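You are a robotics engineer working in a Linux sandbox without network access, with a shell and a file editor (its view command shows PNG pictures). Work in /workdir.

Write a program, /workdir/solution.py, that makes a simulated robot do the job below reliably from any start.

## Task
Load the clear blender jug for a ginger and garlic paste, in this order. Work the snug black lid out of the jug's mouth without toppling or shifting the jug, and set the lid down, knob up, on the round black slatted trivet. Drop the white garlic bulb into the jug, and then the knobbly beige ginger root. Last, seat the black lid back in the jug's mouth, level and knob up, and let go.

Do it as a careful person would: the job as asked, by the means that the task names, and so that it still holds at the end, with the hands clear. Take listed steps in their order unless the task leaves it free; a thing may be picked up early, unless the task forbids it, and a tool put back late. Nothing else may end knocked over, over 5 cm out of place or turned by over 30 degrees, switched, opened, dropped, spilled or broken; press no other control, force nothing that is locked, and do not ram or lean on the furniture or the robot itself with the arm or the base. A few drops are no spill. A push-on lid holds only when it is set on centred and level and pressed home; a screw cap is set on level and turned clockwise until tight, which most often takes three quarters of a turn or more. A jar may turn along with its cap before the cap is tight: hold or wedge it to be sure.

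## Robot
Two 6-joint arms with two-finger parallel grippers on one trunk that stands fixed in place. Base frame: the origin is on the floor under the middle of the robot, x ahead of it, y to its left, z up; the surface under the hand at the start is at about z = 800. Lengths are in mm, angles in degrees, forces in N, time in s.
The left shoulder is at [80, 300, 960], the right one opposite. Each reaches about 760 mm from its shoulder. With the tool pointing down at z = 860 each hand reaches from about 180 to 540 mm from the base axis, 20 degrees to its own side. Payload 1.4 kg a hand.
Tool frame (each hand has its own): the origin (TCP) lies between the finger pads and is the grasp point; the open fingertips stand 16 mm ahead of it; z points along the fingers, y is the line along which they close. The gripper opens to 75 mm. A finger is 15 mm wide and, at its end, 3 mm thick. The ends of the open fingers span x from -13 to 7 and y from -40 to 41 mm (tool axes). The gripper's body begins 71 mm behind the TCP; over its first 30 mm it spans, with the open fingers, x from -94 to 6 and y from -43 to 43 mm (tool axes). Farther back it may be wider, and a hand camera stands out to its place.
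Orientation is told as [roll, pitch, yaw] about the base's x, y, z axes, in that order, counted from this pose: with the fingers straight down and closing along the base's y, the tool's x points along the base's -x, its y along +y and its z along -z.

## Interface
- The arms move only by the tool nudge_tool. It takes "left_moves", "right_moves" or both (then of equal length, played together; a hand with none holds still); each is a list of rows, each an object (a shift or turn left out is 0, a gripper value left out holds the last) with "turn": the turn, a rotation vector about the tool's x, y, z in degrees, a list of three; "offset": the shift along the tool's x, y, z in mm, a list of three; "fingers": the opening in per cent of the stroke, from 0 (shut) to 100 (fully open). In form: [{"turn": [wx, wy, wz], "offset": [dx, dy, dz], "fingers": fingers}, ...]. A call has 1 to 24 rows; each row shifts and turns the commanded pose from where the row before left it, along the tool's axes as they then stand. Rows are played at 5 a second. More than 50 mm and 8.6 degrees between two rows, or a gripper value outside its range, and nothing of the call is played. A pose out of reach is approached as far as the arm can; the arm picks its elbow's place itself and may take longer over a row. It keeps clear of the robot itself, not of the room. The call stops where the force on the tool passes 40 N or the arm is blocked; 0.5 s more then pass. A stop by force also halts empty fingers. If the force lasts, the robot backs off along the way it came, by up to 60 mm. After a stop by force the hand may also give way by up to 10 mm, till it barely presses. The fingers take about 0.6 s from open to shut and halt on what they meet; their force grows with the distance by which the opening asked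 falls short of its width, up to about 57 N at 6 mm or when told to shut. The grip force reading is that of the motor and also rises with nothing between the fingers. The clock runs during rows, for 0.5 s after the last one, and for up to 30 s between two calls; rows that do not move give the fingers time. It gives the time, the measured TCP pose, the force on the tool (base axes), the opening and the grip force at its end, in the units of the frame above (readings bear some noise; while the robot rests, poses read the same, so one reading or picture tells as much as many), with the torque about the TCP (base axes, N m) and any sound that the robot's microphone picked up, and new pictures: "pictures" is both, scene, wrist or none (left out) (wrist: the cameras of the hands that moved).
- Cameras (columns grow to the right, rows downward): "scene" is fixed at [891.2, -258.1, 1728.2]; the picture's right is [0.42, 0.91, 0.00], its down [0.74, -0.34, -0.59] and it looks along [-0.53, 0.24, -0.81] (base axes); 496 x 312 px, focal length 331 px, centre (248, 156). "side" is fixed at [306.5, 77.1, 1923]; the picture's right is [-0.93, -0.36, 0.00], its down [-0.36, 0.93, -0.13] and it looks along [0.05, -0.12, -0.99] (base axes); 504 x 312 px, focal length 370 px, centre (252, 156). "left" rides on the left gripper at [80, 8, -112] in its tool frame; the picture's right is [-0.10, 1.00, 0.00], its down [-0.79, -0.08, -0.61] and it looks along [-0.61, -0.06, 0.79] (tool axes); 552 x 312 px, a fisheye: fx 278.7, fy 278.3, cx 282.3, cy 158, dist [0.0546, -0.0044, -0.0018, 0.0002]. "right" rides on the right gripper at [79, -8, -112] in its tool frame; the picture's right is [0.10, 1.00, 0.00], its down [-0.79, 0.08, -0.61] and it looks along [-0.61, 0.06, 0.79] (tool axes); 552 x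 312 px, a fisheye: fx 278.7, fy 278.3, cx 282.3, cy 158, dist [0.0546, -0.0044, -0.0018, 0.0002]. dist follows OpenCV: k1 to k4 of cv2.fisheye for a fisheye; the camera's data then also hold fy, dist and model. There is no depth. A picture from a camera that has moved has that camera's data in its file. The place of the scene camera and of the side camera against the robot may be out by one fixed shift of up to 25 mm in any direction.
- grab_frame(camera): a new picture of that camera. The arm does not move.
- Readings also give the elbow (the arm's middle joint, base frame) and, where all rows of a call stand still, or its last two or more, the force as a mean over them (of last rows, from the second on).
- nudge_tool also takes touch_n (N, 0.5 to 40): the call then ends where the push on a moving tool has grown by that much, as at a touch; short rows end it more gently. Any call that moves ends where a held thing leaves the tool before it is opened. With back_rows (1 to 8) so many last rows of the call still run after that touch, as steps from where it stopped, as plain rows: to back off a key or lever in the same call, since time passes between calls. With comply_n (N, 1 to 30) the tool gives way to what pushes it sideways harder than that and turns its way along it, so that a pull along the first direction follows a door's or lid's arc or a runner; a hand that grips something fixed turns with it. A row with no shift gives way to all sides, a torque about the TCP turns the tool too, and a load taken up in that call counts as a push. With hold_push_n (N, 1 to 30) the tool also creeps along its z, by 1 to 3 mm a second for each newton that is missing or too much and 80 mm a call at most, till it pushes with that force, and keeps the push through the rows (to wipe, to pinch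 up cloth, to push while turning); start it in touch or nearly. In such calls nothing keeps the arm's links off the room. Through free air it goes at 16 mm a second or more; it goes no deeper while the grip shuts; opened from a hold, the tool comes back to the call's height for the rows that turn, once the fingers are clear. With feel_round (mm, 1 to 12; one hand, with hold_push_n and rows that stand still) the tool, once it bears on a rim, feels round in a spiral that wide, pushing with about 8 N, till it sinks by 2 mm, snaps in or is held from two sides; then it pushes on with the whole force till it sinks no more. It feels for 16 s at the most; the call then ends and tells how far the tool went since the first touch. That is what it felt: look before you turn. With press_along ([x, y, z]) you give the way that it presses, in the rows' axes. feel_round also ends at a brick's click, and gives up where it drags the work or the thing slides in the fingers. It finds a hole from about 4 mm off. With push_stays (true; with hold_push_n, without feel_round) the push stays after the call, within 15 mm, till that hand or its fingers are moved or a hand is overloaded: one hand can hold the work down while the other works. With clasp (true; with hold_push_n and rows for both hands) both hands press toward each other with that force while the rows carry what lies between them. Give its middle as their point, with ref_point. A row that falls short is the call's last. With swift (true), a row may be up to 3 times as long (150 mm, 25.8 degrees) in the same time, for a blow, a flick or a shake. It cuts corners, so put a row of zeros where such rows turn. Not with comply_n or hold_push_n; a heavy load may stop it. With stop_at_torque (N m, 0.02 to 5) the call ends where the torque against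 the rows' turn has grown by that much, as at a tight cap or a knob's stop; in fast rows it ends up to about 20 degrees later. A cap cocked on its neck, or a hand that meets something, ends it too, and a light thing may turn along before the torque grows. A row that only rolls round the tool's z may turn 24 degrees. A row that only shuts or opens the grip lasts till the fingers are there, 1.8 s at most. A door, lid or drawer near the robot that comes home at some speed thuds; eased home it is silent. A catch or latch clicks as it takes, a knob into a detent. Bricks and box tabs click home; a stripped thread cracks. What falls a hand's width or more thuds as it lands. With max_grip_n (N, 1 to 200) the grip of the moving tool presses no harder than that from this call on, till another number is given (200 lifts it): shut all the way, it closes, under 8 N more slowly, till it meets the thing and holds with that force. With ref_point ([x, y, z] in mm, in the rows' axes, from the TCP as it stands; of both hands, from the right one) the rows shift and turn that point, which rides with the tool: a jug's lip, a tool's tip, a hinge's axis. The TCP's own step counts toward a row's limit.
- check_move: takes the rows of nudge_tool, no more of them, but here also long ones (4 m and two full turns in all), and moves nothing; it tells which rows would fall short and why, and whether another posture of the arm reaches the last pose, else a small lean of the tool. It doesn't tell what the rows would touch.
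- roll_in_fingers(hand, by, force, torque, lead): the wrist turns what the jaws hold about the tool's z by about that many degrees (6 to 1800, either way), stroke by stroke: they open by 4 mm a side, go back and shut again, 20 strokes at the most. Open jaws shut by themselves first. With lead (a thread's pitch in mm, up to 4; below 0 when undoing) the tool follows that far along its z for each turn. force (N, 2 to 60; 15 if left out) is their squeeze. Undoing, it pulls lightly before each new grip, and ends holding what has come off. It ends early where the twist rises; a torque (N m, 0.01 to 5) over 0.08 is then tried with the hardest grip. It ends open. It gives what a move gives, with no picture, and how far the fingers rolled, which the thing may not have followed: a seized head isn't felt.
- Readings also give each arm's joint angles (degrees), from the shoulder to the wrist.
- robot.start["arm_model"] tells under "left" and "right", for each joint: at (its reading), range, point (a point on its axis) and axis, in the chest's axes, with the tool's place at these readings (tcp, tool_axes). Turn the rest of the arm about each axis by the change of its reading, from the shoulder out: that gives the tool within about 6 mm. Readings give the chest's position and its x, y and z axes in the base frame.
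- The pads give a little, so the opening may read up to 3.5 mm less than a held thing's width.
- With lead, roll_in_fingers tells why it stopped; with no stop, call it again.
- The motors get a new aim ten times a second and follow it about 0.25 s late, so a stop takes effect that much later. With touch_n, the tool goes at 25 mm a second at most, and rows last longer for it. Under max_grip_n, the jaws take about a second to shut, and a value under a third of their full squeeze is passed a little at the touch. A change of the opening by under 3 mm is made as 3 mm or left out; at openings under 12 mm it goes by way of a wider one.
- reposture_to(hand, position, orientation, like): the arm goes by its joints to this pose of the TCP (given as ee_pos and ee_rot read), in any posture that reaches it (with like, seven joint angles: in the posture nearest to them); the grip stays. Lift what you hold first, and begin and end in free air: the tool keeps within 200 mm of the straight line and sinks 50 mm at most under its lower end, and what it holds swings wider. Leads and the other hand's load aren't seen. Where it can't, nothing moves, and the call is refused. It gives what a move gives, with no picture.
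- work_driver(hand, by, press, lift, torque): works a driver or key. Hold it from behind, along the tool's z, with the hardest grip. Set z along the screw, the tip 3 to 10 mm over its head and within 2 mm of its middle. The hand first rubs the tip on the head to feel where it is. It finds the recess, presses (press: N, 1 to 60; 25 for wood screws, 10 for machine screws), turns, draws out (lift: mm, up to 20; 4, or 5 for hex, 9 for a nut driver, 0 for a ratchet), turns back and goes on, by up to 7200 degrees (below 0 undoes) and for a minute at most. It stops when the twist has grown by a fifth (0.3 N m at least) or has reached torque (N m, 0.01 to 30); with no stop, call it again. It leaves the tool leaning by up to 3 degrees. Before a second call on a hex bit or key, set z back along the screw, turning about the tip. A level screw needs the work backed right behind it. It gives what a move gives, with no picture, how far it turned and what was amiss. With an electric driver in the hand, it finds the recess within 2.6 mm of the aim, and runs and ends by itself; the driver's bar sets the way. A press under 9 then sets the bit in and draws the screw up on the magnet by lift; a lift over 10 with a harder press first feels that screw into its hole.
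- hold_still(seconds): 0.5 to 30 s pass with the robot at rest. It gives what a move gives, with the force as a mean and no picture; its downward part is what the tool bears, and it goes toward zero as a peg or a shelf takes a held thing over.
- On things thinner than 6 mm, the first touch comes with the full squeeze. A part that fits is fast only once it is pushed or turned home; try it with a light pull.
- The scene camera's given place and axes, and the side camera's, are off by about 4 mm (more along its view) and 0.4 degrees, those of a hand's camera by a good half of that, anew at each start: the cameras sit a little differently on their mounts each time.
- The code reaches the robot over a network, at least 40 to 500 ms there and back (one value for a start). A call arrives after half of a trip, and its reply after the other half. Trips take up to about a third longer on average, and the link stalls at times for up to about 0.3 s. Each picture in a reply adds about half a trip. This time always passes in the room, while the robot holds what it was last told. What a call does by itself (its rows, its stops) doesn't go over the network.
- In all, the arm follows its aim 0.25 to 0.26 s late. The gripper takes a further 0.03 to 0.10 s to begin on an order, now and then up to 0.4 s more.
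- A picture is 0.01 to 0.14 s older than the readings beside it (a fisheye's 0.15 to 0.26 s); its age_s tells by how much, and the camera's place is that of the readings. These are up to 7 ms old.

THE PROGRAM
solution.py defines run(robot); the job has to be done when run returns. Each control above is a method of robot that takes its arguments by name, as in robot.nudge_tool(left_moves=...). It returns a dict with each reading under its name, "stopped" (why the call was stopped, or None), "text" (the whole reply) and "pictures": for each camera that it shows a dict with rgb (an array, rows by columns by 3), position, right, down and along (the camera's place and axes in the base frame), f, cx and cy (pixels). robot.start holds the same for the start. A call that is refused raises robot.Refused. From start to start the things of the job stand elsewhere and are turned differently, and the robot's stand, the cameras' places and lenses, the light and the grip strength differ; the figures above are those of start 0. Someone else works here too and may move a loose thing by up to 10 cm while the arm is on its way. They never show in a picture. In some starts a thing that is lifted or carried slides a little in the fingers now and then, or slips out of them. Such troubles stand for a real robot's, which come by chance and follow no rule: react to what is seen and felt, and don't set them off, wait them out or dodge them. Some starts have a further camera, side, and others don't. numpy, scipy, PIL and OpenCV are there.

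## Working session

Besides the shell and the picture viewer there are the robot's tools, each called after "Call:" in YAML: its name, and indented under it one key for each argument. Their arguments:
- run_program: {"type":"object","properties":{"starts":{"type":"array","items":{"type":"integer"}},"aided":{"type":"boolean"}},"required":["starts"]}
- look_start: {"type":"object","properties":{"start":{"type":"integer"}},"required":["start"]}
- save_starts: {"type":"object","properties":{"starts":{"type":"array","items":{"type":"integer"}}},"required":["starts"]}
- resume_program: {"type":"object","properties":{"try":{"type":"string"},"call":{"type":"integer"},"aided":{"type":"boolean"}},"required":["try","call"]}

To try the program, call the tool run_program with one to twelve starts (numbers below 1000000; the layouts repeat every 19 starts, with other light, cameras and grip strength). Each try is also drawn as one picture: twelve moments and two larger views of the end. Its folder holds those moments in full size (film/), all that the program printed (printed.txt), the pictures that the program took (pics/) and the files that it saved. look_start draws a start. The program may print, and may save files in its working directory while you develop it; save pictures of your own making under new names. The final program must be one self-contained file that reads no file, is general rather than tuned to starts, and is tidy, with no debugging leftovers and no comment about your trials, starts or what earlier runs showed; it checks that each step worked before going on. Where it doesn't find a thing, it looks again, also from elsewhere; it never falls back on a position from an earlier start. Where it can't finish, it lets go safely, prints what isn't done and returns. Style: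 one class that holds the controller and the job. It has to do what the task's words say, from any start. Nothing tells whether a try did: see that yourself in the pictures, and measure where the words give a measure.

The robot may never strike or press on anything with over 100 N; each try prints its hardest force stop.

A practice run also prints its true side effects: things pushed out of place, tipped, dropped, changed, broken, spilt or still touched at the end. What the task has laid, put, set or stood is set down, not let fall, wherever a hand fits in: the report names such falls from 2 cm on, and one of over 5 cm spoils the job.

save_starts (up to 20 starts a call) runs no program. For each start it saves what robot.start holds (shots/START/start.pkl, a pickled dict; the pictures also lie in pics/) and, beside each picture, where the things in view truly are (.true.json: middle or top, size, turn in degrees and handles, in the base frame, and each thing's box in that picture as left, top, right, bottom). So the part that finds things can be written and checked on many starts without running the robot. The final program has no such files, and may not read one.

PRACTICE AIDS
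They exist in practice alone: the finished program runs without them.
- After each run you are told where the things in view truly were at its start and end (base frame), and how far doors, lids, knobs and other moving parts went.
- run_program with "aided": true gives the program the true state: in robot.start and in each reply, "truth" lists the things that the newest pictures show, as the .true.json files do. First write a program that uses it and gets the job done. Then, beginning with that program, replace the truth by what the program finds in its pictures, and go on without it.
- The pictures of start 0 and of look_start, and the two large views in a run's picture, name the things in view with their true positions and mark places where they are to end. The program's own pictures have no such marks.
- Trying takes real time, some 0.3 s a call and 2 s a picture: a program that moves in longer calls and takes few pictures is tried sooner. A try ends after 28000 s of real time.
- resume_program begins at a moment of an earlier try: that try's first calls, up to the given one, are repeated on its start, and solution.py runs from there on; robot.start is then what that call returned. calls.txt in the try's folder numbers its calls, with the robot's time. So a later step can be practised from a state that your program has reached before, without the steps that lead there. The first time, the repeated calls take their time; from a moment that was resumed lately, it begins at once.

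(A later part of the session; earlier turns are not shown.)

```bash
cd /workdir; cat src/d_job.py
```

```text
class BlenderJob:
    """The controller and the job."""

    def __init__(self, robot):
        self.robot, self.reading = robot, robot.start
        self.fixed = [name for name in ('scene', 'side') if name in robot.start['pictures']]
        chest, chest_axes = np.array(robot.start['chest position']), np.array(robot.start['chest axes'])
        self.arms = {hand: arm_model(robot.start['arm_model'][hand], chest, chest_axes) for hand in HANDS}
        self.sightings, self.weights, self.known = [], np.zeros((0, 5)), {}
        self.lid_hand, self.lid_seats, self.lid_axis = None, ['jug'], UP
        self.seating_shift, self.lifted, self.missed = np.zeros(3), set(), []
        for hand, arm in self.arms.items():
            side = 1 if hand == 'left' else -1
            arm.q = arm.command = arm.zero
            arm.synced, arm.travel, arm.mount = False, np.zeros(6), np.zeros(3)
            arm.load, arm.weight = np.zeros((0, 4)), 0.
            arm.park = inverse(arm, arm.points[1] + [220, side * 100, 130], aim(side * 22, 25))
        self.note(robot.start)

    # ------------------------------------------------------------ what is known

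    def note(self, reply):
        self.reading = reply
        for hand, arm in self.arms.items():
            rough = np.array(reply[hand + '_joint angles'])[JOINTS]
            q = inverse(arm, *self.read_pose(hand), rough)
            q = rough if q is None else q
            arm.travel, arm.q = arm.travel + np.abs(q - arm.q), q
        return reply

    def read_pose(self, hand):
        frame = Rotation.from_euler('xyz', self.reading[hand + '_ee_rot'], degrees=True).as_matrix()
        return np.array(self.reading[hand + '_ee_pos'], float), frame @ aim(0, 0)

    def opening(self, hand):
        return self.reading[hand + '_grip_width']

    def joints(self, hand):
        return self.arms[hand].q + self.error(hand)

    def pose(self, hand):
        return forward(self.arms[hand], self.joints(hand))[:2]

    def kinship(self, source, q, travel):
        """Covariance of a source's six errors between this state and each sighting's.

        An arm's joints are off by a constant, by a sag that changes slowly with the posture, and
        by play that is forgotten as they move. A fixed camera is off by one shift and turn.
        """
        rows = np.zeros((len(self.sightings), 6))
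        for row, other in zip(rows, self.sightings):
            if other.source == source and source in HANDS:
                row += OFFSET_SPREAD ** 2 + SAG_SPREAD ** 2 * np.exp(-.5 * (norm(q - other.q) / 45) ** 2)
                row += PLAY_SPREAD ** 2 * np.exp(-np.abs(travel - other.travel) / 6)
            elif other.source == source:
                row += MOUNT_SPREAD ** 2
        return rows

    def error(self, source, q=None):
        """The estimated errors of an arm's joints (at these readings) or of a fixed camera's pose."""
        travel = None
        if source in HANDS:
            arm = self.arms[source]
            q = arm.q if q is None else q
            travel = arm.travel + np.abs(q - arm.q)
        pulls = np.reshape([weight @ seen.effect for weight, seen in zip(self.weights, self.sightings)], (-1, 6))
        return -(self.kinship(source, q, travel) * pulls).sum(0)

    def solve(self):
        """Weighs all sightings against each other; tells how far the newest disagrees with the rest."""
        effects = np.array([seen.effect for seen in self.sightings])
        kin = np.array([self.kinship(seen.source, seen.q, seen.travel) for seen in self.sightings])
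        blocks = np.einsum('iaj,ikj,kbj->iakb', effects, kin, effects)
        for (i, a), (k, b) in product(enumerate(self.sightings), repeat=2):
            if a.mark is b.mark:
                blocks[i, :3, k, :3] += np.diag(a.mark.spread ** 2)
        size = 5 * len(effects)
        precision = np.linalg.inv(blocks.reshape(size, size) + block_diag(*[seen.noise for seen in self.sightings]))
        self.weights = (precision @ np.concatenate([seen.value for seen in self.sightings])).reshape(-1, 5)
        return self.weights[-1] @ np.linalg.solve(precision[-5:, -5:], self.weights[-1])

    def place(self, name):
        mark = self.known[name]
        return mark.prior + mark.spread ** 2 * sum(w[:3] for w, seen in zip(self.weights, self.sightings) if seen.mark is mark)

    def record(self, name, cam, seen, height, mark):
        """Takes in a sighting of a marked place, unless it disagrees with the others.

        With a height, what was seen is taken to stand upright at that height.
        """
        sight, distance = unit(seen.centre - cam.position), norm(seen.centre - cam.position)
        hinges, pivots = (cam.hinges, cam.pivots) if cam.source in HANDS else (np.eye(3), cam.position)
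        effect = np.radians(np.hstack([np.cross(hinges, seen.centre - pivots), np.cross(hinges, seen.axis)[:, :2]]).T)
        if cam.source not in HANDS:
            effect = np.hstack([np.eye(5, 3), effect])
        sideways, ranging, leaning = SIGHT_NOISE[name]
        noise = block_diag((sideways + .003 * distance) ** 2 * np.eye(3) + (ranging * distance) ** 2 * np.outer(sight, sight),
                           np.radians(leaning if height and cam.source in HANDS else 90) ** 2 * np.eye(2))
        value = np.r_[seen.centre - [*mark.prior[:2], height or mark.prior[2]], seen.axis[:2]] - effect @ cam.error
        self.sightings.append(Record(source=cam.source, q=cam.q, travel=cam.travel, mark=mark, effect=effect, value=value, noise=noise))
        weights = self.weights
        if self.solve() > 25:
            self.sightings.pop()
            self.weights = weights
            return False
        self.known[name] = mark
        return True

    def take_in(self, name, cam, seen, may_move):
        """Records a sighting at the thing's known place or, if it may have moved, at a new one."""
        height = COLLAR if name == 'jug' else HEIGHT.get(name)
        if name == 'lid':
            height = min((LID_SEATS[seat] for seat in self.lid_seats), key=lambda height: abs(height - seen.centre[2]))
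        askew = name == 'lid' and len(self.lid_seats) > 1 and (lean_of(seen.axis) > 3.5 or abs(seen.centre[2] - height) > 5)
        height, origin = (None, None) if askew else (height, HEIGHT.get(name, height))
        old = self.known.get(name)
        marks = [old] if old is not None and old.origin == origin and seen.score > SCORES[name][0] else []
        if may_move and seen.score > SCORES[name][1]:
            marks.append(Record(origin=origin, prior=np.r_[seen.centre[:2], origin or seen.centre[2]],
                                spread=np.array([100, 100, 100 if askew else 1.5]), votes=np.zeros(72)))
        if not any(self.record(name, cam, seen, height, mark) for mark in marks):
            return False
        if name == 'lid':
            self.lid_axis = seen.axis if askew else UP
        if name == 'jug' or (name == 'lid' and self.lid_seats == ['jug']):
            self.known['jug'] = self.known[name]
            self.known['jug'].votes += handle_votes(cam, seen.centre + (origin - height) * seen.axis, seen.axis)
        return True

    # ------------------------------------------------------------ moving

    def nudge(self, hand, rows, **options):
        reply = self.note(self.robot.nudge_tool(**{hand + '_moves': rows}, **options))
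        if reply['stopped']:
            self.arms[hand].command, self.arms[hand].synced = self.arms[hand].q, False
        return reply

    def set_fingers(self, hand, opening, **options):
        self.nudge(hand, [{'fingers': float(np.clip(100 * opening / STROKE, 0, 100))}], **options)

    def sync(self, hand):
        """Orders the arm to the pose that it is in, so that it presses on nothing and its command is known."""
        arm = self.arms[hand]
        position, frame = forward(arm, arm.q)[:2]
        angles = Rotation.from_matrix(frame @ aim(0, 0)).as_euler('xyz', degrees=True)
        like, command = list(self.reading[hand + '_joint angles']), arm.q
        try:
            reply = self.note(self.robot.reposture_to(hand=hand, position=position.tolist(), orientation=angles.tolist(), like=like))
        except self.robot.Refused:
            return
        arm.command, arm.synced = command, not reply['stopped']

    def on_track(self, hand):
        """Whether the tool is about where it was sent. If not, it is blocked or its command was changed."""
        arm = self.arms[hand]
        (p, R), (p2, R2) = forward(arm, arm.q)[:2], forward(arm, arm.command - self.sag(hand, arm.q))[:2]
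        return norm(p2 - p) < 24 and norm(turn_of(R.T @ R2)) < 3.5

    def sag(self, hand, q):
        """How far each joint has to be led for the tool to bear its weight."""
        position, _, pivots, hinges = forward(self.arms[hand], q)
        return SOFTNESS * self.arms[hand].weight * np.cross(hinges, position - pivots)[:, 2] / 1000

    def follow(self, hand, path, pace, slack=False, **options):
        """Plays a path of true joint angles at so many mm a row, leading each joint by its friction."""
        arm, path = self.arms[hand], np.array(path)
        poses = [forward(arm, q) for q in path]
        way = np.r_[0, np.cumsum([max(norm(b[0] - a[0]), 6 * norm(turn_of(b[1] @ a[1].T)), 1e-6) for a, b in zip(poses, poses[1:])])]
        count = int(way[-1] / pace + 2.6)
        ease = np.minimum(np.minimum(np.arange(1, count + 1), np.arange(count, 0, -1)), 2.5)
        offset, last, commands = self.error(hand), arm.q, [arm.command]
        lead = np.clip(arm.command - arm.q - self.sag(hand, arm.q), -2.5 * FRICTION, 2.5 * FRICTION) * (not slack)
        for share in np.cumsum(ease) / ease.sum():
            q = np.array([np.interp(share * way[-1], way, column) for column in path.T])
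            q = q - self.error(hand, q - offset)
            sense, change = np.sign(q - last), np.abs(q - last)
            lead = lead + (FRICTION * sense - lead) * (1 - np.exp(-change / np.where(lead * sense < FRICTION, .15, 3.)))
            commands.append(np.clip(q + lead + self.sag(hand, q), arm.limits[0] + .5, arm.limits[1] - .5))
            last = q
        rows = []
        for a, b in zip(commands, commands[1:]):
            (p, R), (p2, R2) = forward(arm, a)[:2], forward(arm, b)[:2]
            parts = int(max(norm(p2 - p) / 45, norm(turn_of(R.T @ R2)) / 7.5)) + 1
            for q in np.linspace(a, b, parts + 1)[1:]:
                p2, R2 = forward(arm, q)[:2]
                rows.append({'offset': (R.T @ (p2 - p)).tolist(), 'turn': turn_of(R.T @ R2).tolist()})
                p, R = p2, R2
        arm.command = commands[-1]
        return not any(self.nudge(hand, rows[i:i + 24], **options)['stopped'] for i in range(0, len(rows), 24))

    def glide(self, hand, position, frame=None, pace=20., **options):
        """Moves the tool on a straight line."""
        arm, path = self.arms[hand], [self.joints(hand)]
        start, start_frame = self.pose(hand)
        swing = np.zeros(3) if frame is None else turn_of(frame @ start_frame.T)
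        count = int(max(norm(position - start) / 15, norm(swing) / 4)) + 1
        for share in np.arange(1, count + 1) / count:
            q = inverse(arm, start + share * (position - start), turn(share * swing) @ start_frame, path[-1])
            path += [] if q is None else [q]
        return len(path) > 1 and self.follow(hand, path, pace, **options) and q is not None

    def settle(self, hand, position, frame, within, pace=20.):
        """Glides to a pose and takes up what the soft joints leave over."""
        for _ in range(4):
            if not self.glide(hand, position, frame, pace):
                return False
            if not self.on_track(hand):
                self.sync(hand)
                return False
            here, here_frame = self.pose(hand)
            if norm(here - position) < within and norm(turn_of(frame @ here_frame.T)) < within:
                break
        return True

    def reach(self, hand, position, frame):
        """Joint angles for a pose that is well within reach, or None."""
        arm = self.arms[hand]
        q = inverse(arm, position, frame, margin=5)
        if q is None:
            return None
        _, shoulder, elbow, wrist = forward(arm, q)[2][:4]
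        return q if norm(wrist - shoulder) < .975 * (norm(wrist - elbow) + norm(elbow - shoulder)) else None

    def posts(self, hand, ignore):
        """What the arm has to keep clear of, as upright cylinders (x, y, radius, top)."""
        other = self.arms[HANDS[hand == 'left']]
        tcp, _, pivots, _ = forward(other, other.q)
        posts = [(*tcp[:2], 90, 1500), (*pivots[3][:2], 70, 1500)]
        for name, radius, above in (('jug', 74, 0), ('lid', 74, 28), ('trivet', 90, 0), ('garlic', 25, 22), ('ginger', 48, 16)):
            if name in self.known and name not in ignore:
                x, y, z = self.place(name)
                posts.append((x, y, radius, z + above))
        if 'jug' in self.known:
            jug, votes = self.place('jug'), self.known['jug'].votes
            handles = np.flatnonzero(votes > votes.max() - .2)
            posts += [(*(jug + 100 * level(5 * index))[:2], 24, jug[2] - 16) for index in handles]
        return np.array(posts)

    def hand_balls(self, hand, position, frame):
        balls = np.vstack([HAND_BALLS, self.arms[hand].load])
        return np.c_[position + balls[:, :3] @ frame.T, balls[:, 3]]

    def clearance(self, hand, q, posts, counter=COUNTER):
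        """The least gap between the arm with its load and the things round it."""
        arm = self.arms[hand]
        position, frame, pivots, hinges = forward(arm, q)
        balls = self.hand_balls(hand, position, frame)
        upper_arm = norm(balls[:, None, :3] - np.linspace(pivots[1], pivots[2], 6)).min(1) - balls[:, 3] - 25
        wrist_motor = pivots[4] + 28 * hinges[4] * np.sign(hinges[4] @ (pivots[4] - pivots[5]))
        forearm = np.c_[np.vstack([np.linspace(pivots[2], pivots[3], 5)[2:], wrist_motor]), [42] * 4]
        balls = np.vstack([balls, forearm])
        trunk = np.maximum(balls[:, 0] - arm.points[1][0] - 60, balls[:, 2] - arm.points[1][2]) - balls[:, 3]
        return min(least_gap(balls, posts, counter), trunk.min(), upper_arm.min())

    def overhead(self, hand, point):
        """Joint angles with the tool at a point, as upright as the arm allows."""
        heading = heading_of(point - self.arms[hand].points[0])
        return next((q for tilt in range(10, 85, 3) for q in [self.reach(hand, point, aim(heading, tilt))] if q is not None), None)

    def travel(self, hand, goal, pace=38.):
        """Moves through free air to these joint angles, by the shortest of a few ways that is clear."""
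        arm, posts = self.arms[hand], self.posts(hand, ())
        if not (arm.synced and self.on_track(hand)) and self.clearance(hand, self.joints(hand), posts) > 20:
            self.sync(hand)
        here = self.joints(hand)

        def ways_out(q):
            position, frame = forward(arm, q)[:2]
            stops = [inverse(arm, position + 70 * UP, frame, q, 2), self.overhead(hand, np.r_[position[:2], CARRY_HEIGHT])]
            stops += [np.r_[q[0], (q + share * (arm.park - q))[1:]] for share in (.5, 1)]
            return [[]] + [[stop] for stop in stops if stop is not None]
        routes = [[here, *first, *second, goal] for first, second in product(ways_out(here), ways_out(goal))]
        routes.sort(key=lambda route: norm(np.diff([forward(arm, q)[0] for q in route], axis=0)).sum())
        wanted = min(30, self.clearance(hand, here, posts) - 1, self.clearance(hand, goal, posts) - 1)
        for slack in (0, 8, 16):
            for route in routes:
                path = [here] + [q for a, b in zip(route, route[1:]) for q in np.linspace(a, b, int(norm(b - a) / 4) + 2)[1:]]
                if all(self.clearance(hand, q, posts) > max(wanted - slack, min(wanted, 8)) for q in path):
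                    return self.follow(hand, path, pace)
        return False

    def park(self, hand):
        arm = self.arms[hand]
        if not len(arm.load) and norm(self.joints(hand) - arm.park) > 12 and not self.travel(hand, arm.park):
            self.glide(hand, self.pose(hand)[0] + 50 * UP - 30 * self.pose(hand)[1][:, 2])
            self.travel(hand, arm.park)

    # ------------------------------------------------------------ looking

    def look(self, source):
        """A new picture, with its camera where it is estimated to be."""
        if source not in HANDS:
            cam = camera(self.robot.grab_frame(camera=source)['pictures'][source])
            cam.source, cam.q, cam.travel, cam.error = source, None, None, self.error(source)
            cam.position, cam.axes = cam.position + cam.error[:3], cam.axes @ turn(cam.error[3:]).T
            return cam
        arm = self.arms[source]
        cam = camera(self.nudge(source, [{'offset': [0, 0, 0]}], pictures='wrist')['pictures'][source])
        cam.source, cam.q, cam.travel, cam.error = source, arm.q, arm.travel, self.error(source)
        read_position, read_frame = self.read_pose(source)
        position, frame, cam.pivots, cam.hinges = forward(arm, cam.q + cam.error)
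        cam.position = position + frame @ (read_frame.T @ (cam.position - read_position) - arm.mount)
        cam.axes = cam.axes @ read_frame @ frame.T
        hide_gripper(cam, position, frame, self.opening(source))
        return cam

    def view(self, hand, point, distance, elevation, swing=0.):
        """Brings the hand's camera to look down at a point, from about that distance and elevation."""
        arm, posts = self.arms[hand], self.posts(hand, ())
        options = product((0, -.15, .15, -.3, .3, .5), (0, 8, -8, 16, -16, 24, -24), (0, 15, -15, 30, -30, 50, -50))
        for stretch, rise, aside in sorted(options, key=lambda o: 60 * abs(o[0]) + abs(o[1]) + .6 * abs(o[2])):
            heading, down = heading_of(point - arm.points[0]) + swing + aside, elevation + rise
            frame = aim(heading, 66 - down)
            eye = point - distance * (1 + stretch) * aim(heading, 90 - down)[:, 2]
            q = self.reach(hand, eye - frame @ [80, 0, -112], frame)
            if q is None or self.clearance(hand, q, posts) < 35:
                continue
            if not self.behind_jug(eye, point) and self.travel(hand, q):
                return self.look(hand)
        return None

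    def behind_jug(self, eye, point):
        if 'jug' not in self.known:
            return False
        line = np.linspace(eye, point, 20)
        within = (norm(line[:, :2] - self.place('jug')[:2]) < 95) & (line[:, 2] < HEIGHT['jug'] + 40)
        return within.any() and not within[-1]

    def measure_mount(self, hand):
        """Finds how the hand's camera sits from where it shows the fingers, held up against the room."""
        arm, best = self.arms[hand], 0
        heading = heading_of(forward(arm, arm.park)[0] - arm.points[0])
        for swing, tilt in ((-.6, 72), (.4, 85), (-1.2, 90)):
            q = self.reach(hand, arm.points[1] + 350 * level(swing * heading) + 210 * UP, aim(swing * heading, tilt))
            if q is None or not self.travel(hand, q):
                continue
            cam = self.look(hand)
            cam.free[:] = 1
            shift, score = finger_shift(cam, *self.pose(hand), self.opening(hand))
            if score > max(best, .35):
                arm.mount, best = arm.mount + shift, score
            if best > .55:
                break
```

```bash
cd /workdir; cat src/e_steps.py; cat dev/build.sh; cat dev/wrap.py; cat dev/s.py
```

```text
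    def spot(self, cam, name, region):
        """What may be the thing in a region of a picture, the likeliest first."""
        if name == 'lid':
            axes = [UP] + [turn(8 * level(heading)) @ UP for heading in range(0, 360, 90) if len(self.lid_seats) > 1 and cam.source in HANDS]
            found = find_lid(cam, region, [LID_SEATS[seat] for seat in self.lid_seats], axes)
        else:
            found = {'jug': find_jug, 'trivet': find_trivet, 'garlic': find_garlic, 'ginger': find_ginger}[name](cam, region)
        if name in ('garlic', 'ginger') and 'jug' in self.known:
            found = [seen for seen in found if norm(at_height(cam, project(cam, seen.centre), COLLAR + 10)[:2] - self.place('jug')[:2]) > 58]
        return sorted(found, key=lambda seen: -seen.score)

    def sight(self, cam, name, guess):
        """Looks for a thing where it should be and, failing that, round there; takes in what it finds."""
        found = self.spot(cam, name, round_about(guess, 10))[:1]
        if not found or found[0].score < SCORES[name][1] + .1:
            found += self.spot(cam, name, round_about(guess, 130))[:1]
        found.sort(key=lambda seen: -seen.score)
        rivals = [(seen, False) for seen in found if len(found) > 1 and seen.score > found[0].score - .12]
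        options = rivals + [(seen, True) for seen in found]
        return next((seen for seen, may_move in options if self.take_in(name, cam, seen, may_move)), None)

    def confirm(self, name):
        """Whether a fixed camera shows the thing still at its known place."""
        for source in self.fixed:
            cam = self.look(source)
            if any(self.take_in(name, cam, seen, False) for seen in self.spot(cam, name, round_about(self.place(name), 10))[:1]):
                return True
        return False

    def hints(self, name):
        """Places where a thing may be: its last one, then what the fixed cameras show, then the hands'."""
        if name in self.known:
            yield self.place(name)
        for hand in HANDS:
            self.park(hand)
        heights = [LID_SEATS[seat] for seat in self.lid_seats] if name == 'lid' else [COLLAR if name == 'jug' else HEIGHT[name]]

        def candidates(cam, region):
            return [Record(point=at_height(cam, project(cam, seen.centre), min(heights, key=lambda z: abs(z - seen.centre[2]))),
                           score=seen.score, source=cam.source) for seen in self.spot(cam, name, region) if seen.score > .2]
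        found, tried = [hint for source in self.fixed for hint in candidates(self.look(source), WORKSPACE)], []
        for hint in found:
            hint.votes = hint.score + max([0] + [o.score for o in found if o.source != hint.source and norm(o.point - hint.point) < 50])
        for hint in sorted(found, key=lambda hint: -hint.votes):
            if len(tried) < 3 and all(norm(hint.point - point) > 60 for point in tried):
                tried.append(hint.point)
                yield hint.point
        for point in spots(WORKSPACE, max(heights), 240):
            hand = self.nearest_hand(point)
            self.park(HANDS[hand == 'left'])
            cam = self.view(hand, point, 400, 45) if point[2] > COLLAR + 100 else self.view(hand, point, 480, 62)
            for hint in candidates(cam, round_about(point, 200))[:1] if cam else ():
                if hint.score > SCORES[name][0] and inside(hint.point, WORKSPACE, 60):
                    yield hint.point

    def nearest_hand(self, point):
        return min(HANDS, key=lambda hand: norm(point - self.arms[hand].points[1]) + 1000 * len(self.arms[hand].load))

    def locate(self, name, hand=None):
        """Finds a thing with a hand's camera. Gives the hand that looks at it and the sighting."""
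        for point in self.hints(name):
            looker = hand or self.nearest_hand(point)
            self.park(HANDS[looker == 'left'])
            if name == 'jug':
                cam = self.view(looker, np.r_[point[:2], COLLAR + 30], 380, 42)
            else:
                cam = self.view(looker, point, *((340, 35) if point[2] > COLLAR + 100 else (300, 55)))
            seen = cam and self.sight(cam, name, point)
            if seen:
                return looker, seen
        return None, None

    def stays_put(self, name):
        """Looks again at a target while one hand waits over it with its load; tells whether it has not moved.

        The free hand can get a view of the jug. The trivet may be hidden by the lid, so it counts
        as moved only where a fixed camera shows it elsewhere.
        """
        before = self.place(name)
        if name == 'trivet':
            any(self.sight(self.look(source), name, before) for source in self.fixed)
        elif not self.confirm(name):
            hand, seen = self.locate(name)
            if not seen:
                return False
            self.park(hand)
        return norm(self.place(name) - before) < 15

    def let_go(self, hand):
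        """Opens the hand and draws it back."""
        arm = self.arms[hand]
        self.set_fingers(hand, STROKE)
        arm.load, arm.weight = np.zeros((0, 4)), 0.
        position, frame = self.pose(hand)
        self.glide(hand, position + 30 * UP - 35 * frame[:, 2], frame, 10)

    def set_down(self, hand):
        """Lowers what the hand holds until it touches what is below, and lets go."""
        load = self.arms[hand].load
        if len(load) and self.opening(hand) > 14:
            position, frame = self.pose(hand)
            gap = (position[2] + load[:, :3] @ frame[2] - load[:, 3]).min() - COUNTER
            self.glide(hand, position - (gap + 4) * UP, frame, 8, touch_n=8)
        self.let_go(hand)

    # ------------------------------------------------------------ the lid

    def seat_of(self, name):
        return self.place(name) + (LID_SEATS[name] - HEIGHT[name]) * UP

    def outward(self, hand, point):
        return heading_of(point - self.arms[hand].points[0])

    def knob_grip(self, hand, centre, axis, tilt):
        """The tool's pose with the fingertips down beside the knob of a lid."""
        heading, lean = self.outward(hand, centre), turn_between(UP, axis)
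        frame = lean @ aim(heading, tilt)
        return centre + lean @ (KNOB_FOOT * UP + 2 * level(heading)) - frame @ TIP, frame

    def lid_tilt(self, hand, target):
        """The least tilt of the tool with which it can hold the lid on and over its place and the target."""
        poses = [(centre + lift * UP, axis) for centre, axis in ((self.place('lid'), self.lid_axis), (target, UP)) for lift in (0, LID_LIFT)]
        return next((tilt for tilt in range(40, 72, 2)
                     if all(self.reach(hand, *self.knob_grip(hand, *pose, tilt)) is not None for pose in poses)), None)

    def holds_knob(self, hand):
        return 40 < self.opening(hand) < 58

    def held_lid(self, hand, guess):
        """The held lid's centre and axis in the tool frame, as its camera shows them near a guess."""
        seen = find_held_lid(self.look(hand), *self.pose(hand), guess)
        return seen if seen.score > .4 else guess

    def take_lid(self, hand, target):
        """Grips the lid by its knob and draws it straight up. Gives its pose in the tool frame, or None."""
        arm = self.arms[hand]
        tilt = self.locate('lid', hand)[1] and self.lid_tilt(hand, target)
        if not tilt:
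            return None
        start, views = self.place('lid'), []
        for gap in (90, 45, 16):
            position, frame = self.knob_grip(hand, self.place('lid'), self.lid_axis, tilt)
            hover = position + gap * unit(.7 * UP - level(heading_of(frame[:, 2])))
            q = inverse(arm, hover, frame)
            if q is None or not (self.glide(hand, hover, frame) if views else self.travel(hand, q)):
                return None
            views.append(self.sight(self.look(hand), 'lid', self.place('lid')))
            if norm(self.place('lid') - start) > 20:
                return None
        if not any(views[1:]):
            return None
        centre = self.place('lid')
        position, frame = self.knob_grip(hand, centre, self.lid_axis, tilt)
        if not (self.settle(hand, position + 5 * UP, frame, 1.5, 8) and self.settle(hand, position, frame, 1.5, 4)):
            return None
        self.set_fingers(hand, 0, max_grip_n=200)
        if not self.holds_knob(hand):
            self.let_go(hand)
            return None
        position, frame = self.pose(hand)
        held = Record(centre=frame.T @ (centre - position) * [1, 0, 1], axis=unit(frame.T @ self.lid_axis * [1, 0, 1]))
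        arm.load = np.c_[held.centre + 58 * circle(held.axis, 12), [16] * 12]
        arm.weight, self.lid_seats = WEIGHT['lid'], list(LID_SEATS)
        del self.known['lid']
        if self.glide(hand, position + 20 * UP, frame, 3) and self.glide(hand, position + LID_LIFT * UP, frame, 8) and self.holds_knob(hand):
            return held
        if self.holds_knob(hand):
            self.glide(hand, position, frame, 6)
        self.let_go(hand)
        return None

    def lid_pose(self, hand, held, centre):
        """The tool's pose that has the held lid's centre at a point, and the lid as level as the arm allows."""
        frame = self.pose(hand)[1]
        frame = turn_between(frame @ held.axis, UP) @ frame
        heading = self.outward(hand, centre)
        frame = turn([0, 0, heading - heading_of(frame[:, 2])]) @ frame
        poses = [(centre - raised @ held.centre, raised) for tilt in range(0, 24, 2) for raised in [turn(-tilt * level(heading + 90)) @ frame]]
        return next((pose for pose in poses if inverse(self.arms[hand], *pose, margin=1) is not None), poses[0])

    def lid_shaft(self, hand, held, centre):
        """Where the lid goes up and down near a low place: short of it, clear of what may overhang the far side."""
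        heading, posts = self.outward(hand, centre), self.posts(hand, ())
        for back, aside in product((50, 80, 25, 0), (0, 40, -40)):
            foot = np.r_[centre[:2], LID_SEATS['trivet'] + LID_LIFT] - back * level(heading) + aside * level(heading + 90)
            shaft = np.linspace(foot, [*foot[:2], HEIGHT['jug'] + LID_LIFT], 4)
            stops = [inverse(self.arms[hand], *self.lid_pose(hand, held, point)) for point in shaft]
            if all(q is not None and self.clearance(hand, q, posts) > 12 for q in stops):
                return list(shaft[[0, -1]])
        return [np.r_[centre[:2], height + LID_LIFT] for height in (LID_SEATS['trivet'], HEIGHT['jug'])]

    def carry_lid(self, hand, held, seat):
        """Carries the lid level to just above a seat, over the jug's height unless both ends are near and low."""
        position, frame = self.pose(hand)
        here = position + frame @ held.centre
        low, stops = [point[2] < HEIGHT['jug'] - 20 for point in (here, seat)], []
        if not (all(low) and norm((seat - here)[:2]) < 160):
            stops += self.lid_shaft(hand, held, here) if low[0] else [np.r_[here[:2], HEIGHT['jug'] + LID_LIFT]]
            stops += self.lid_shaft(hand, held, seat)[::-1] if low[1] else []
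        stops += [] if stops and low[1] else [seat + LID_LIFT * UP]
        return all(self.glide(hand, *self.lid_pose(hand, held, stop), 28) and self.holds_knob(hand) for stop in stops)

    def push_lid(self, hand, held, seat, push):
        """Lowers the lid to a seat and bears down on it. Gives its height over the seat and its axis."""
        pose = self.lid_pose(hand, held, seat)
        if self.arms[hand].weight > 0:
            self.glide(hand, *pose, 3)
        self.arms[hand].weight = -push
        self.glide(hand, *pose, 3)
        held = self.held_lid(hand, held)
        position, frame = self.pose(hand)
        return (position + frame @ held.centre - seat)[2], frame @ held.axis

    def lower_lid(self, hand, held, name):
        """Sets the lid on the trivet or presses it into the jug's mouth, and lets go once that bears it."""
        arm, seat = self.arms[hand], self.seat_of(name)
        self.glide(hand, *self.lid_pose(hand, held, seat + 28 * UP), 12)
        for side in (0, 180, 90, 270, 0, None):
            held, target = self.held_lid(hand, held), seat + self.seating_shift * (name == 'jug')
            above = self.lid_pose(hand, held, target + 18 * UP)
            if not (self.holds_knob(hand) and self.settle(hand, *above, 1.2 if name == 'jug' else 3, 5)):
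                return False
            height, axis = self.push_lid(hand, held, target, TOUCH)
            if height > -7 and (name == 'trivet' or height < 4 or side is None):
                break
            arm.weight = WEIGHT['lid']
            self.glide(hand, *self.lid_pose(hand, held, target + 22 * UP), 5)
            if height < 0:
                return False
            # A lid that has caught on the rim dips toward the mouth.
            cocked = lean_of(axis) > 2.5
            self.seating_shift = self.seating_shift + 3 * unit(axis * [1, 1, 0]) if cocked else 4 * level(self.outward(hand, seat) + side)
        if name == 'jug' and height < 4:
            self.push_lid(hand, held, target, PRESS)
        arm.weight = 0.
        self.follow(hand, [self.joints(hand)] * 2, 3, slack=True)
        self.let_go(hand)
        return True

    def rescue_lid(self, hand, held):
        """After a carry that failed: sets a lid that is still held on the trivet, on the jug or on what is below."""
        for name in ('trivet', 'jug'):
            if self.holds_knob(hand) and self.carry_lid(hand, held, self.seat_of(name)) and self.lower_lid(hand, held, name):
                return
        self.set_down(hand)

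    def lid_lies_on(self, hand, name):
        """Looks whether the lid lies level, knob up and centred on the trivet, or home in the jug."""
        seat = self.seat_of(name)
        for gap in (50, 110):
            position, frame = self.knob_grip(hand, seat, UP, lean_of(-self.pose(hand)[1][:, 2]))
            self.glide(hand, position + gap * unit(.6 * UP - level(heading_of(frame[:, 2]))), frame)
            cam = self.look(hand)
            seen = next(iter(self.spot(cam, 'lid', round_about(seat, 10))), None)
            if seen and seen.score > SCORES['lid'][0]:
                miss = seen.centre - seat
                sideways, upward, lean = (6, 3.5, 3) if name == 'jug' else (22, 6, 5)
                lies = norm(miss[:2]) < sideways and abs(miss[2]) < upward and lean_of(seen.axis) < lean
                if lies:
                    self.lid_seats = [name]
                self.take_in('lid', cam, seen, True)
                return lies
        return False

    def move_lid(self, onto):
        """Takes the lid from where it lies and sets it on the trivet or into the jug."""
        hand = self.lid_hand
        if onto == 'jug' and not self.locate('jug', hand)[1]:
            return False
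        held = self.take_lid(hand, self.seat_of(onto))
        if not held:
            self.lid_seats = list(LID_SEATS) if onto == 'jug' else self.lid_seats
< truncated lines 273-305 >
...ot None and self.clearance(hand, q, posts, COUNTER - 25) > 10
                   for point in (hover, position) for q in [self.reach(hand, point, frame)]):
                return Record(position=position, frame=frame, hover=hover, opening=opening)
        return None

    def holds_food(self, hand):
        return self.opening(hand) > 14

    def pick(self, name):
        """Pinches a piece of food and lifts it. Gives the hand and its pinch, or None twice."""
        hand, seen = self.locate(name)
        pinch = None
        for _ in range(4):
            pinch = seen and self.plan_pinch(hand, name, seen.balls, pinch and pinch.frame)
            if not pinch:
                return None, None
            here, frame = self.pose(hand)
            if norm(here - pinch.hover) < 30 and norm(turn_of(pinch.frame @ frame.T)) < 25:
                break
            seen = self.travel(hand, self.reach(hand, pinch.hover, pinch.frame)) and self.sight(self.look(hand), name, self.place(name))
        else:
            return None, None
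        self.set_fingers(hand, pinch.opening)
        if not (self.settle(hand, (pinch.position + pinch.hover) / 2, pinch.frame, 4, 15) and self.settle(hand, pinch.position, pinch.frame, 4, 10)):
            self.missed.append((name, pinch.frame[:, 1]))
            self.let_go(hand)
            return None, None
        self.set_fingers(hand, 0, max_grip_n=FOOD_GRIP)
        position, frame = self.pose(hand)
        arm = self.arms[hand]
        centres = self.place(name) + seen.balls * [1, 1, 0]
        arm.load, arm.weight = np.c_[(centres - position) @ frame, seen.balls[:, 2]], WEIGHT[name]
        pinch.middle = frame.T @ (self.place(name) - position)
        if self.holds_food(hand) and self.glide(hand, pinch.hover, frame, 12) and self.holds_food(hand):
            del self.known[name]
            return hand, pinch
        self.missed.append((name, frame[:, 1]))
        self.put_back(hand, pinch)
        return None, None

    def put_back(self, hand, pinch):
        """After a carry that failed: sets the food down where it was, if it is still held."""
        if self.holds_food(hand):
            if norm(self.pose(hand)[0] - pinch.position) > 90:
                self.travel(hand, self.reach(hand, pinch.hover, pinch.frame), 25)
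            self.glide(hand, pinch.position, pinch.frame, 10)
        self.let_go(hand)

    def carry_food(self, hand, pinch):
        """Brings the held food high over the jug's mouth."""
        for _ in range(3):
            q = self.overhead(hand, np.r_[self.place('jug')[:2], CARRY_HEIGHT])
            if q is None or not (self.travel(hand, q, 25) and self.holds_food(hand)):
                return False
            frame = self.pose(hand)[1]
            if self.stays_put('jug') and self.settle(hand, np.r_[self.place('jug')[:2], CARRY_HEIGHT - 20] - frame @ pinch.middle, frame, 5, 15):
                return True
        return False

    def lies_in_jug(self, name):
        """Looks into the jug from the side for a piece of food, with one hand and then the other."""
        for hand in sorted(HANDS, key=lambda hand: hand == self.lid_hand):
            self.park(HANDS[hand == 'left'])
            cam = self.view(hand, np.r_[self.place('jug')[:2], COLLAR + 30], 380, 42)
            if cam and shows_in_jug(cam, name, self.place('jug')):
                return True
        return False

    def drop_in(self, name):
        """Picks a piece of food off the counter and drops it through the jug's mouth."""
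        hand, pinch = self.pick(name)
        if not hand:
            return name in self.lifted and self.lies_in_jug(name)
        self.lifted.add(name)
        if not self.carry_food(hand, pinch):
            self.put_back(hand, pinch)
            return False
        position, frame = self.pose(hand)
        load, self.arms[hand].load = self.arms[hand].load, np.zeros((0, 4))
        posts = self.posts(hand, ())
        depth = next((depth for depth in range(60, 0, -5) if least_gap(self.hand_balls(hand, position - depth * UP, frame), posts, COUNTER) > 6), 0)
        self.arms[hand].load = load
        self.glide(hand, position - depth * UP, frame, 10)
        dropped = self.holds_food(hand)
        self.let_go(hand)
        return self.lies_in_jug(name) or (dropped and not self.locate(name)[1])

    # ------------------------------------------------------------ the job

    def prepare(self):
        """Lifts the hands off the counter and measures how their cameras sit."""
        for hand in HANDS:
            self.glide(hand, self.pose(hand)[0] + 90 * UP, pace=30)
        for hand in HANDS:
            self.set_fingers(hand, STROKE)
            self.measure_mount(hand)

    def survey(self):
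        """Sights the closed jug with every camera, which ties them all to one frame, and picks the lid's hand."""
        first = self.locate('lid')[0]
        if not first:
            return False
        for hand in sorted(HANDS, key=lambda hand: hand != first):
            if hand != first and not self.locate('lid', hand)[1]:
                return False
            cam = self.view(hand, self.place('lid'), 240, 28)
            if cam:
                self.sight(cam, 'lid', self.place('lid'))
            self.park(hand)
        for source in self.fixed:
            cam = self.look(source)
            for seen in self.spot(cam, 'lid', round_about(self.place('lid'), 10))[:1]:
                self.take_in('lid', cam, seen, False)
        self.lid_hand = self.locate('trivet')[0]
        return self.lid_hand is not None

    def attempt(self, step):
        """Tries a step a few times. After a refused call, whatever is held is set down first."""
        for _ in range(TRIES):
            try:
                if step():
                    return True
            except self.robot.Refused:
                for hand in HANDS:
                    self.sync(hand)
                    if len(self.arms[hand].load):
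                        self.set_down(hand)
        return False

    def run(self):
        steps = [('finding the jug and the trivet', self.survey),
                 ('setting the lid on the trivet', lambda: self.move_lid('trivet')),
                 ('dropping the garlic into the jug', lambda: self.drop_in('garlic')),
                 ('dropping the ginger into the jug', lambda: self.drop_in('ginger')),
                 ('seating the lid in the jug', lambda: self.move_lid('jug'))]
        self.prepare()
        while steps and self.attempt(steps[0][1]):
            steps.pop(0)
        for hand in HANDS:
            self.park(hand)
        print('Not done: ' + '; '.join(label for label, _ in steps) + '.' if steps else 'The jug is loaded and closed.')


def run(robot):
    BlenderJob(robot).run()
#!/bin/bash
cd /workdir/src; cat a_head.py b_vision.py c_things.py d_job.py e_steps.py > /workdir/dev/job.py
python -m py_compile /workdir/dev/job.py
if [ "$1" = final ]; then cp /workdir/dev/job.py /workdir/solution.py; else printf "import sys\nsys.path.insert(0,'/workdir/dev')\nfrom wrap import run\n" > /workdir/solution.py; fi
import job,pickle,traceback,time,numpy as np
from job import *
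np.set_printoptions(precision=1,suppress=True,linewidth=250)
NAMES={'lid':'blender lid','trivet':'trivet','garlic':'garlic bulb','ginger':'ginger root','jug':'blender jug'}
def origin(T,name):
    t=T.get(NAMES['lid' if name=='held' else name])
    if t is None: return np.full(3,np.nan)
    if name in('lid','held'): return np.array(t['handles'][0])*.0+np.array(t['centre'])+(np.array(t['centre'])-t['handles'][0])*.5*0-[0,0,7.4]
    if name=='jug':
        a=np.radians(t['yaw']);return np.array(t['centre'])-25*np.array([np.cos(a),np.sin(a),0])+[0,0,102.5]
    return np.array(t['centre'])+[0,0,9 if name=='trivet' else 0]
class Proxy:
    def __init__(s,robot): s.r=robot;s.start=robot.start;s.Refused=robot.Refused;s.n=0;s.T={};s.t=0;s.take(robot.start);s.f=open('log.txt','w')
    def take(s,r):
        s.t=r.get('time',s.t)
        for t in r.get('truth') or []: s.T[t['name']]=t
    def say(s,*a): print(f'{s.n:3d} {s.t:5.1f}',*a,file=s.f,flush=True)
    def __getattr__(s,n):
        def f(**k):
            s.n+=1
            try: r=getattr(s.r,n)(**k)
            except s.Refused as e: s.say('REFUSED',n,str(e)[:200]);raise
            s.take(r)
            if r.get('stopped'): s.say('STOPPED',r['stopped'][:90],r['left_grip_width'],r['right_grip_width'])
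            for l in r.get('text','').split('\n'):
                if 'sound' in l.lower() or 'thud' in l: s.say('SOUND',l[:150])
                elif not l.startswith(('left_','right_','chest','time','truth','left joints','right joints','stopped')) and l.strip(): s.say('TEXT',l[:150])
            return r
        return f
class Dev(BlenderJob):
    def __init__(s,robot):
        s.D=dict(sight=[],moves=[],cams=[],held=[]);s.depth=0;super().__init__(robot)
    def truth(s):
        T=s.robot.T;return ' '.join(f"{k}:{origin(T,k)}/{T[n].get('tilt')}".replace('. ',' ') for k,n in NAMES.items() if n in T and k in('lid','jug'))
    def look(s,source):
        cam=super().look(source);cam.n=s.robot.n
        d={k:v for k,v in vars(cam).items() if k not in('rgb','edges','power','free')};d['T']=dict(s.robot.T)
        if source in HANDS: d['pose']=s.pose(source);d['w']=s.opening(source);d['lag']=s.arms[source].command-s.arms[source].q
        d['places']={k:s.place(k) for k in s.known};s.D['cams'].append(d)
        return cam
    def take_in(s,name,cam,seen,*a,**k):
        old=s.known.get(name);ok=super().take_in(name,cam,seen,*a,**k);t=origin(s.robot.T,name)
        hv=''
        if ok and 'jug' in s.known and s.known[name] is s.known['jug']:
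            v=s.known['jug'].votes;hv='handle %d(%s) %.2f/%.2f'%((5*v.argmax()+180)%360-180,s.robot.T.get('blender jug',{}).get('yaw'),v.max(),np.roll(v,-v.argmax())[6:-5].max())+' deficit %.2f n %d'%(v.max()-v[(int(round(s.robot.T['blender jug']['yaw']/5))+np.arange(-1,2))%72].max(),(v>v.max()-.2).sum())
        s.robot.say(f'  see {name} {cam.source} sc {seen.score:.2f} d {norm(seen.centre-cam.position):.0f} raw-true',seen.centre-t+[0,0,177*(name=='jug')],'lean %.1f'%lean_of(seen.axis),
            ('est-true %s'%(s.place(name)-t)+(' NEW' if s.known[name] is not old else '')) if ok else 'REJECTED',hv)
        s.D['sight'].append(dict(name=name,n=cam.n,seen=seen,ok=ok));return ok
    def follow(s,hand,path,pace,*a,**k):
        arm=s.arms[hand];q0,c0,sy=arm.q,arm.command,arm.synced;want=path[-1]-s.error(hand,path[-1]-s.error(hand))
        ok=super().follow(hand,path,pace,*a,**k)
        s.D['moves'].append(dict(hand=hand,q0=q0,c0=c0,want=want,cmd=arm.command,q=arm.q,synced=sy and ok,path=np.array(path),pace=pace,F=s.reading[hand+'_contact_force'],Tq=s.reading[hand+'_wrist_torque'],weight=getattr(arm,'weight',0),n=s.robot.n,load=s.opening(hand)<55))
        return ok
    def set_fingers(s,hand,opening,**k):
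        food=k.get('max_grip_n')==FOOD_GRIP and SNAP
        if food: s.look(hand);s.D['cams'][-1]['tag']='pre'
        super().set_fingers(hand,opening,**k)
        if food: s.look(hand);s.D['cams'][-1]['tag']='post'
        s.robot.say('  fingers',round(opening),'->',s.opening(hand),s.reading[hand+'_grip_force'])
SNAP=False
def trace(name):
    base=getattr(BlenderJob,name)
    def f(s,*a,**k):
        r=base(s,*a,**k);hand=a[0] if a and isinstance(a[0],str) and a[0] in HANDS else None
        if name in('glide','settle'):
            s.robot.say(' ',name,hand[0],np.asarray(a[1]),'miss',s.pose(hand)[0]-a[1],'F',s.reading[hand+'_contact_force'],'' if r else 'FAIL') if name=='glide' or not r else 0
        elif name=='travel': s.robot.say('  travel',hand[0],s.pose(hand)[0],'tilt %.0f'%lean_of(-s.pose(hand)[1][:,2]),'' if r else 'FAIL')
        elif name=='set_fingers': s.robot.say('  fingers',a[1],'->',s.opening(hand),s.reading[hand+'_grip_force'])
        elif name in('on_track','sync'): s.robot.say('SYNC' if name=='sync' else 'OFFTRACK',hand) if not r else 0
        elif name=='measure_mount': s.robot.say('mount',hand,s.arms[hand].mount)
        elif name=='held_lid':
            p,R=s.pose(hand);s.robot.say('  held',*(['NONE'] if not r else [r.centre,'ax',np.degrees(r.axis),'sc %.2f'%getattr(r,'score',0),'est-true',p+R@r.centre-origin(s.robot.T,'lid'),'lean %.1f'%lean_of(R@r.axis)]),s.truth())
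        elif name=='push_lid': s.robot.say('  push',a[3],'height %.1f'%r[0],'axis',np.degrees(r[1][:2]),'shift',s.seating_shift,s.truth())
        elif name=='plan_pinch': s.robot.say('  plan',*(['NONE'] if not r else [r.position,'z',r.frame[:,2]*57.3,'closing %.0f'%heading_of(r.frame[:,1]),'open %.0f'%r.opening]))
        else: s.robot.say(name,[x for x in a if isinstance(x,str)],'->',r if isinstance(r,(bool,int,float,np.bool_)) else r is not None,s.truth() if 'lid' in name else '')
        return r
    setattr(Dev,name,f)
for n in 'on_track sync glide settle travel measure_mount held_lid push_lid plan_pinch survey move_lid drop_in take_lid lid_tilt lies_in_jug lid_lies_on stays_put set_down confirm carry_lid lower_lid rescue_lid put_back carry_food'.split():
    if hasattr(BlenderJob,n): trace(n)
def run(robot):
    P=Proxy(robot);J=Dev(P);t=time.process_time()
    try: J.run()
    except Exception: P.say(traceback.format_exc());print(traceback.format_exc()[-600:])
    P.say('END cpu %.0f'%(time.process_time()-t),'err',J.error('left'),J.error('right'))
    J.D['model']=robot.start['arm_model'];J.D['mount']={h:J.arms[h].mount for h in HANDS};pickle.dump(J.D,open('log.pkl','wb'))
import sys,glob,re
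for pat in sys.argv[1:]:
  for f in sorted(glob.glob(f'/workdir/runs/{pat}*/log.txt')):
    L=open(f).read().split('\n');out=[];g=[]
    for l in L:
        n=l[:4].strip()
        if re.search(r'(survey|move_lid|drop_in|take_lid|lies_in_jug|lid_lies_on|stays_put|confirm|carry_lid|lower_lid|carry_food) .*-> False',l): out.append(n+':'+re.search(r'(\w+) \[(.*?)\]',l[9:]).group(0).replace("'",'').replace(' ',''))
        elif 'FAIL' in l: out.append(n+':'+l[9:].split()[0]+'FAIL')
        elif 'STOPPED' in l: out.append(n+':STOP')
        elif 'OFFTRACK' in l: out.append(n+':OFFTRACK')
        elif 'leant' in l: out.append(n+':LEANT')
        elif 'REFUSED' in l: out.append(n+':REFUSED')
        elif 'plan NONE' in l: out.append(n+':noplan')
        elif 'Traceback' in l: out.append('CRASH')
        elif 'rescue' in l or 'put_back' in l: out.append(n+':'+l[9:].split()[0])
        elif 'SOUND' in l: out.append(n+':'+l.split('heard:')[-1].strip())
        elif 'fingers 0 ->' in l: g.append(l.split()[-2])
        elif 'lid_tilt' in l: g.append('t'+l.split('->')[1].split()[0])
        elif 'NEW' in l and 'see' in l: g.append('+'+l.split('see ')[1][0])
    last=[l for l in L if 'move_lid' in l];end=[l for l in L if 'END' in l]
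    print(f.split('/')[-2],end[0][:22] if end else '', '|',' '.join(g),'|',' '.join(out),'|',re.sub(r' +',' ',last[-1].split('->')[1]) if last else '')
```

```bash
cd /workdir; sed -n 265,310p src/e_steps.py; ls runs | tail -20
```

```text
    def move_lid(self, onto):
        """Takes the lid from where it lies and sets it on the trivet or into the jug."""
        hand = self.lid_hand
        if onto == 'jug' and not self.locate('jug', hand)[1]:
            return False
        held = self.take_lid(hand, self.seat_of(onto))
        if not held:
            self.lid_seats = list(LID_SEATS) if onto == 'jug' else self.lid_seats
            return False
        for _ in range(3):
            if not (self.holds_knob(hand) and self.carry_lid(hand, held, self.seat_of(onto))):
                break
            if self.stays_put(onto) and self.lower_lid(hand, held, onto):
                return self.lid_lies_on(hand, onto)
        self.rescue_lid(hand, held)
        return False

    # ------------------------------------------------------------ the food

    def plan_pinch(self, hand, name, balls, near):
        """The best pinch that is in reach and clear, and close to a frame if one is given."""
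        posts, centre, options = self.posts(hand, (name,)), self.place(name), []
        outward = self.outward(hand, centre)
        leans = [(turn(-lean * level(outward + 90)) @ turn(aside * level(outward)), .1 * abs(lean - 10) + .1 * abs(aside))
                 for lean, aside in product(range(-20, 46, 5), (0, -12, 12, -24, 24))]
        for (cost, heading, middle, width), flip in product(pinches(balls), (-360, -180, 0)):
            cost += 12 * sum(abs(level(heading) @ closing) < .4 for food, closing in self.missed if food == name)
            for lean, effort in leans if abs(heading + flip - outward) < 110 else ():
                frame = lean @ aim(heading + flip, 0)
                total = cost + effort + .04 * abs(heading + flip - outward) + (5 if name == 'garlic' else 20) * abs(frame[2, 1])
                options.append((total + (0 if near is None else 7 * norm((frame - near).ravel())), frame, middle, width))
        for _, frame, middle, width in sorted(options, key=lambda option: option[0]):
            opening = min(width + 26 - 30 * abs(frame[2, 1]), STROKE)
            tips = COUNTER + 4 + abs(frame[2, 1]) * (opening / 2 - 4) + 5 * abs(frame[2, 0])
            position = centre + [*middle, 0] + frame[:, 2] * ((tips - centre[2]) / frame[2, 2] - TIP[2])
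            hover = position + 75 * unit(UP - frame[:, 2])
            if norm(hover - 180 * frame[:, 2] - self.arms[hand].points[1]) > 580:
                continue
            if min(least_gap(self.hand_balls(hand, point, frame), posts, COUNTER - 25) for point in (position, hover)) < 10:
                continue
            if all(q is not None and self.clearance(hand, q, posts, COUNTER - 25) > 10
                   for point in (hover, position) for q in [self.reach(hand, point, frame)]):
                return Record(position=position, frame=frame, hover=hover, opening=opening)
        return None

    def holds_food(self, hand):
012_start9
013_start10
013_start11
013_start12
013_start13
013_start15
013_start16
013_start17
013_start4
014_start17
015_start16
016_start16
017_start0
017_start1
017_start16
017_start17
017_start4
017_start6
017_start7
017_start8
```

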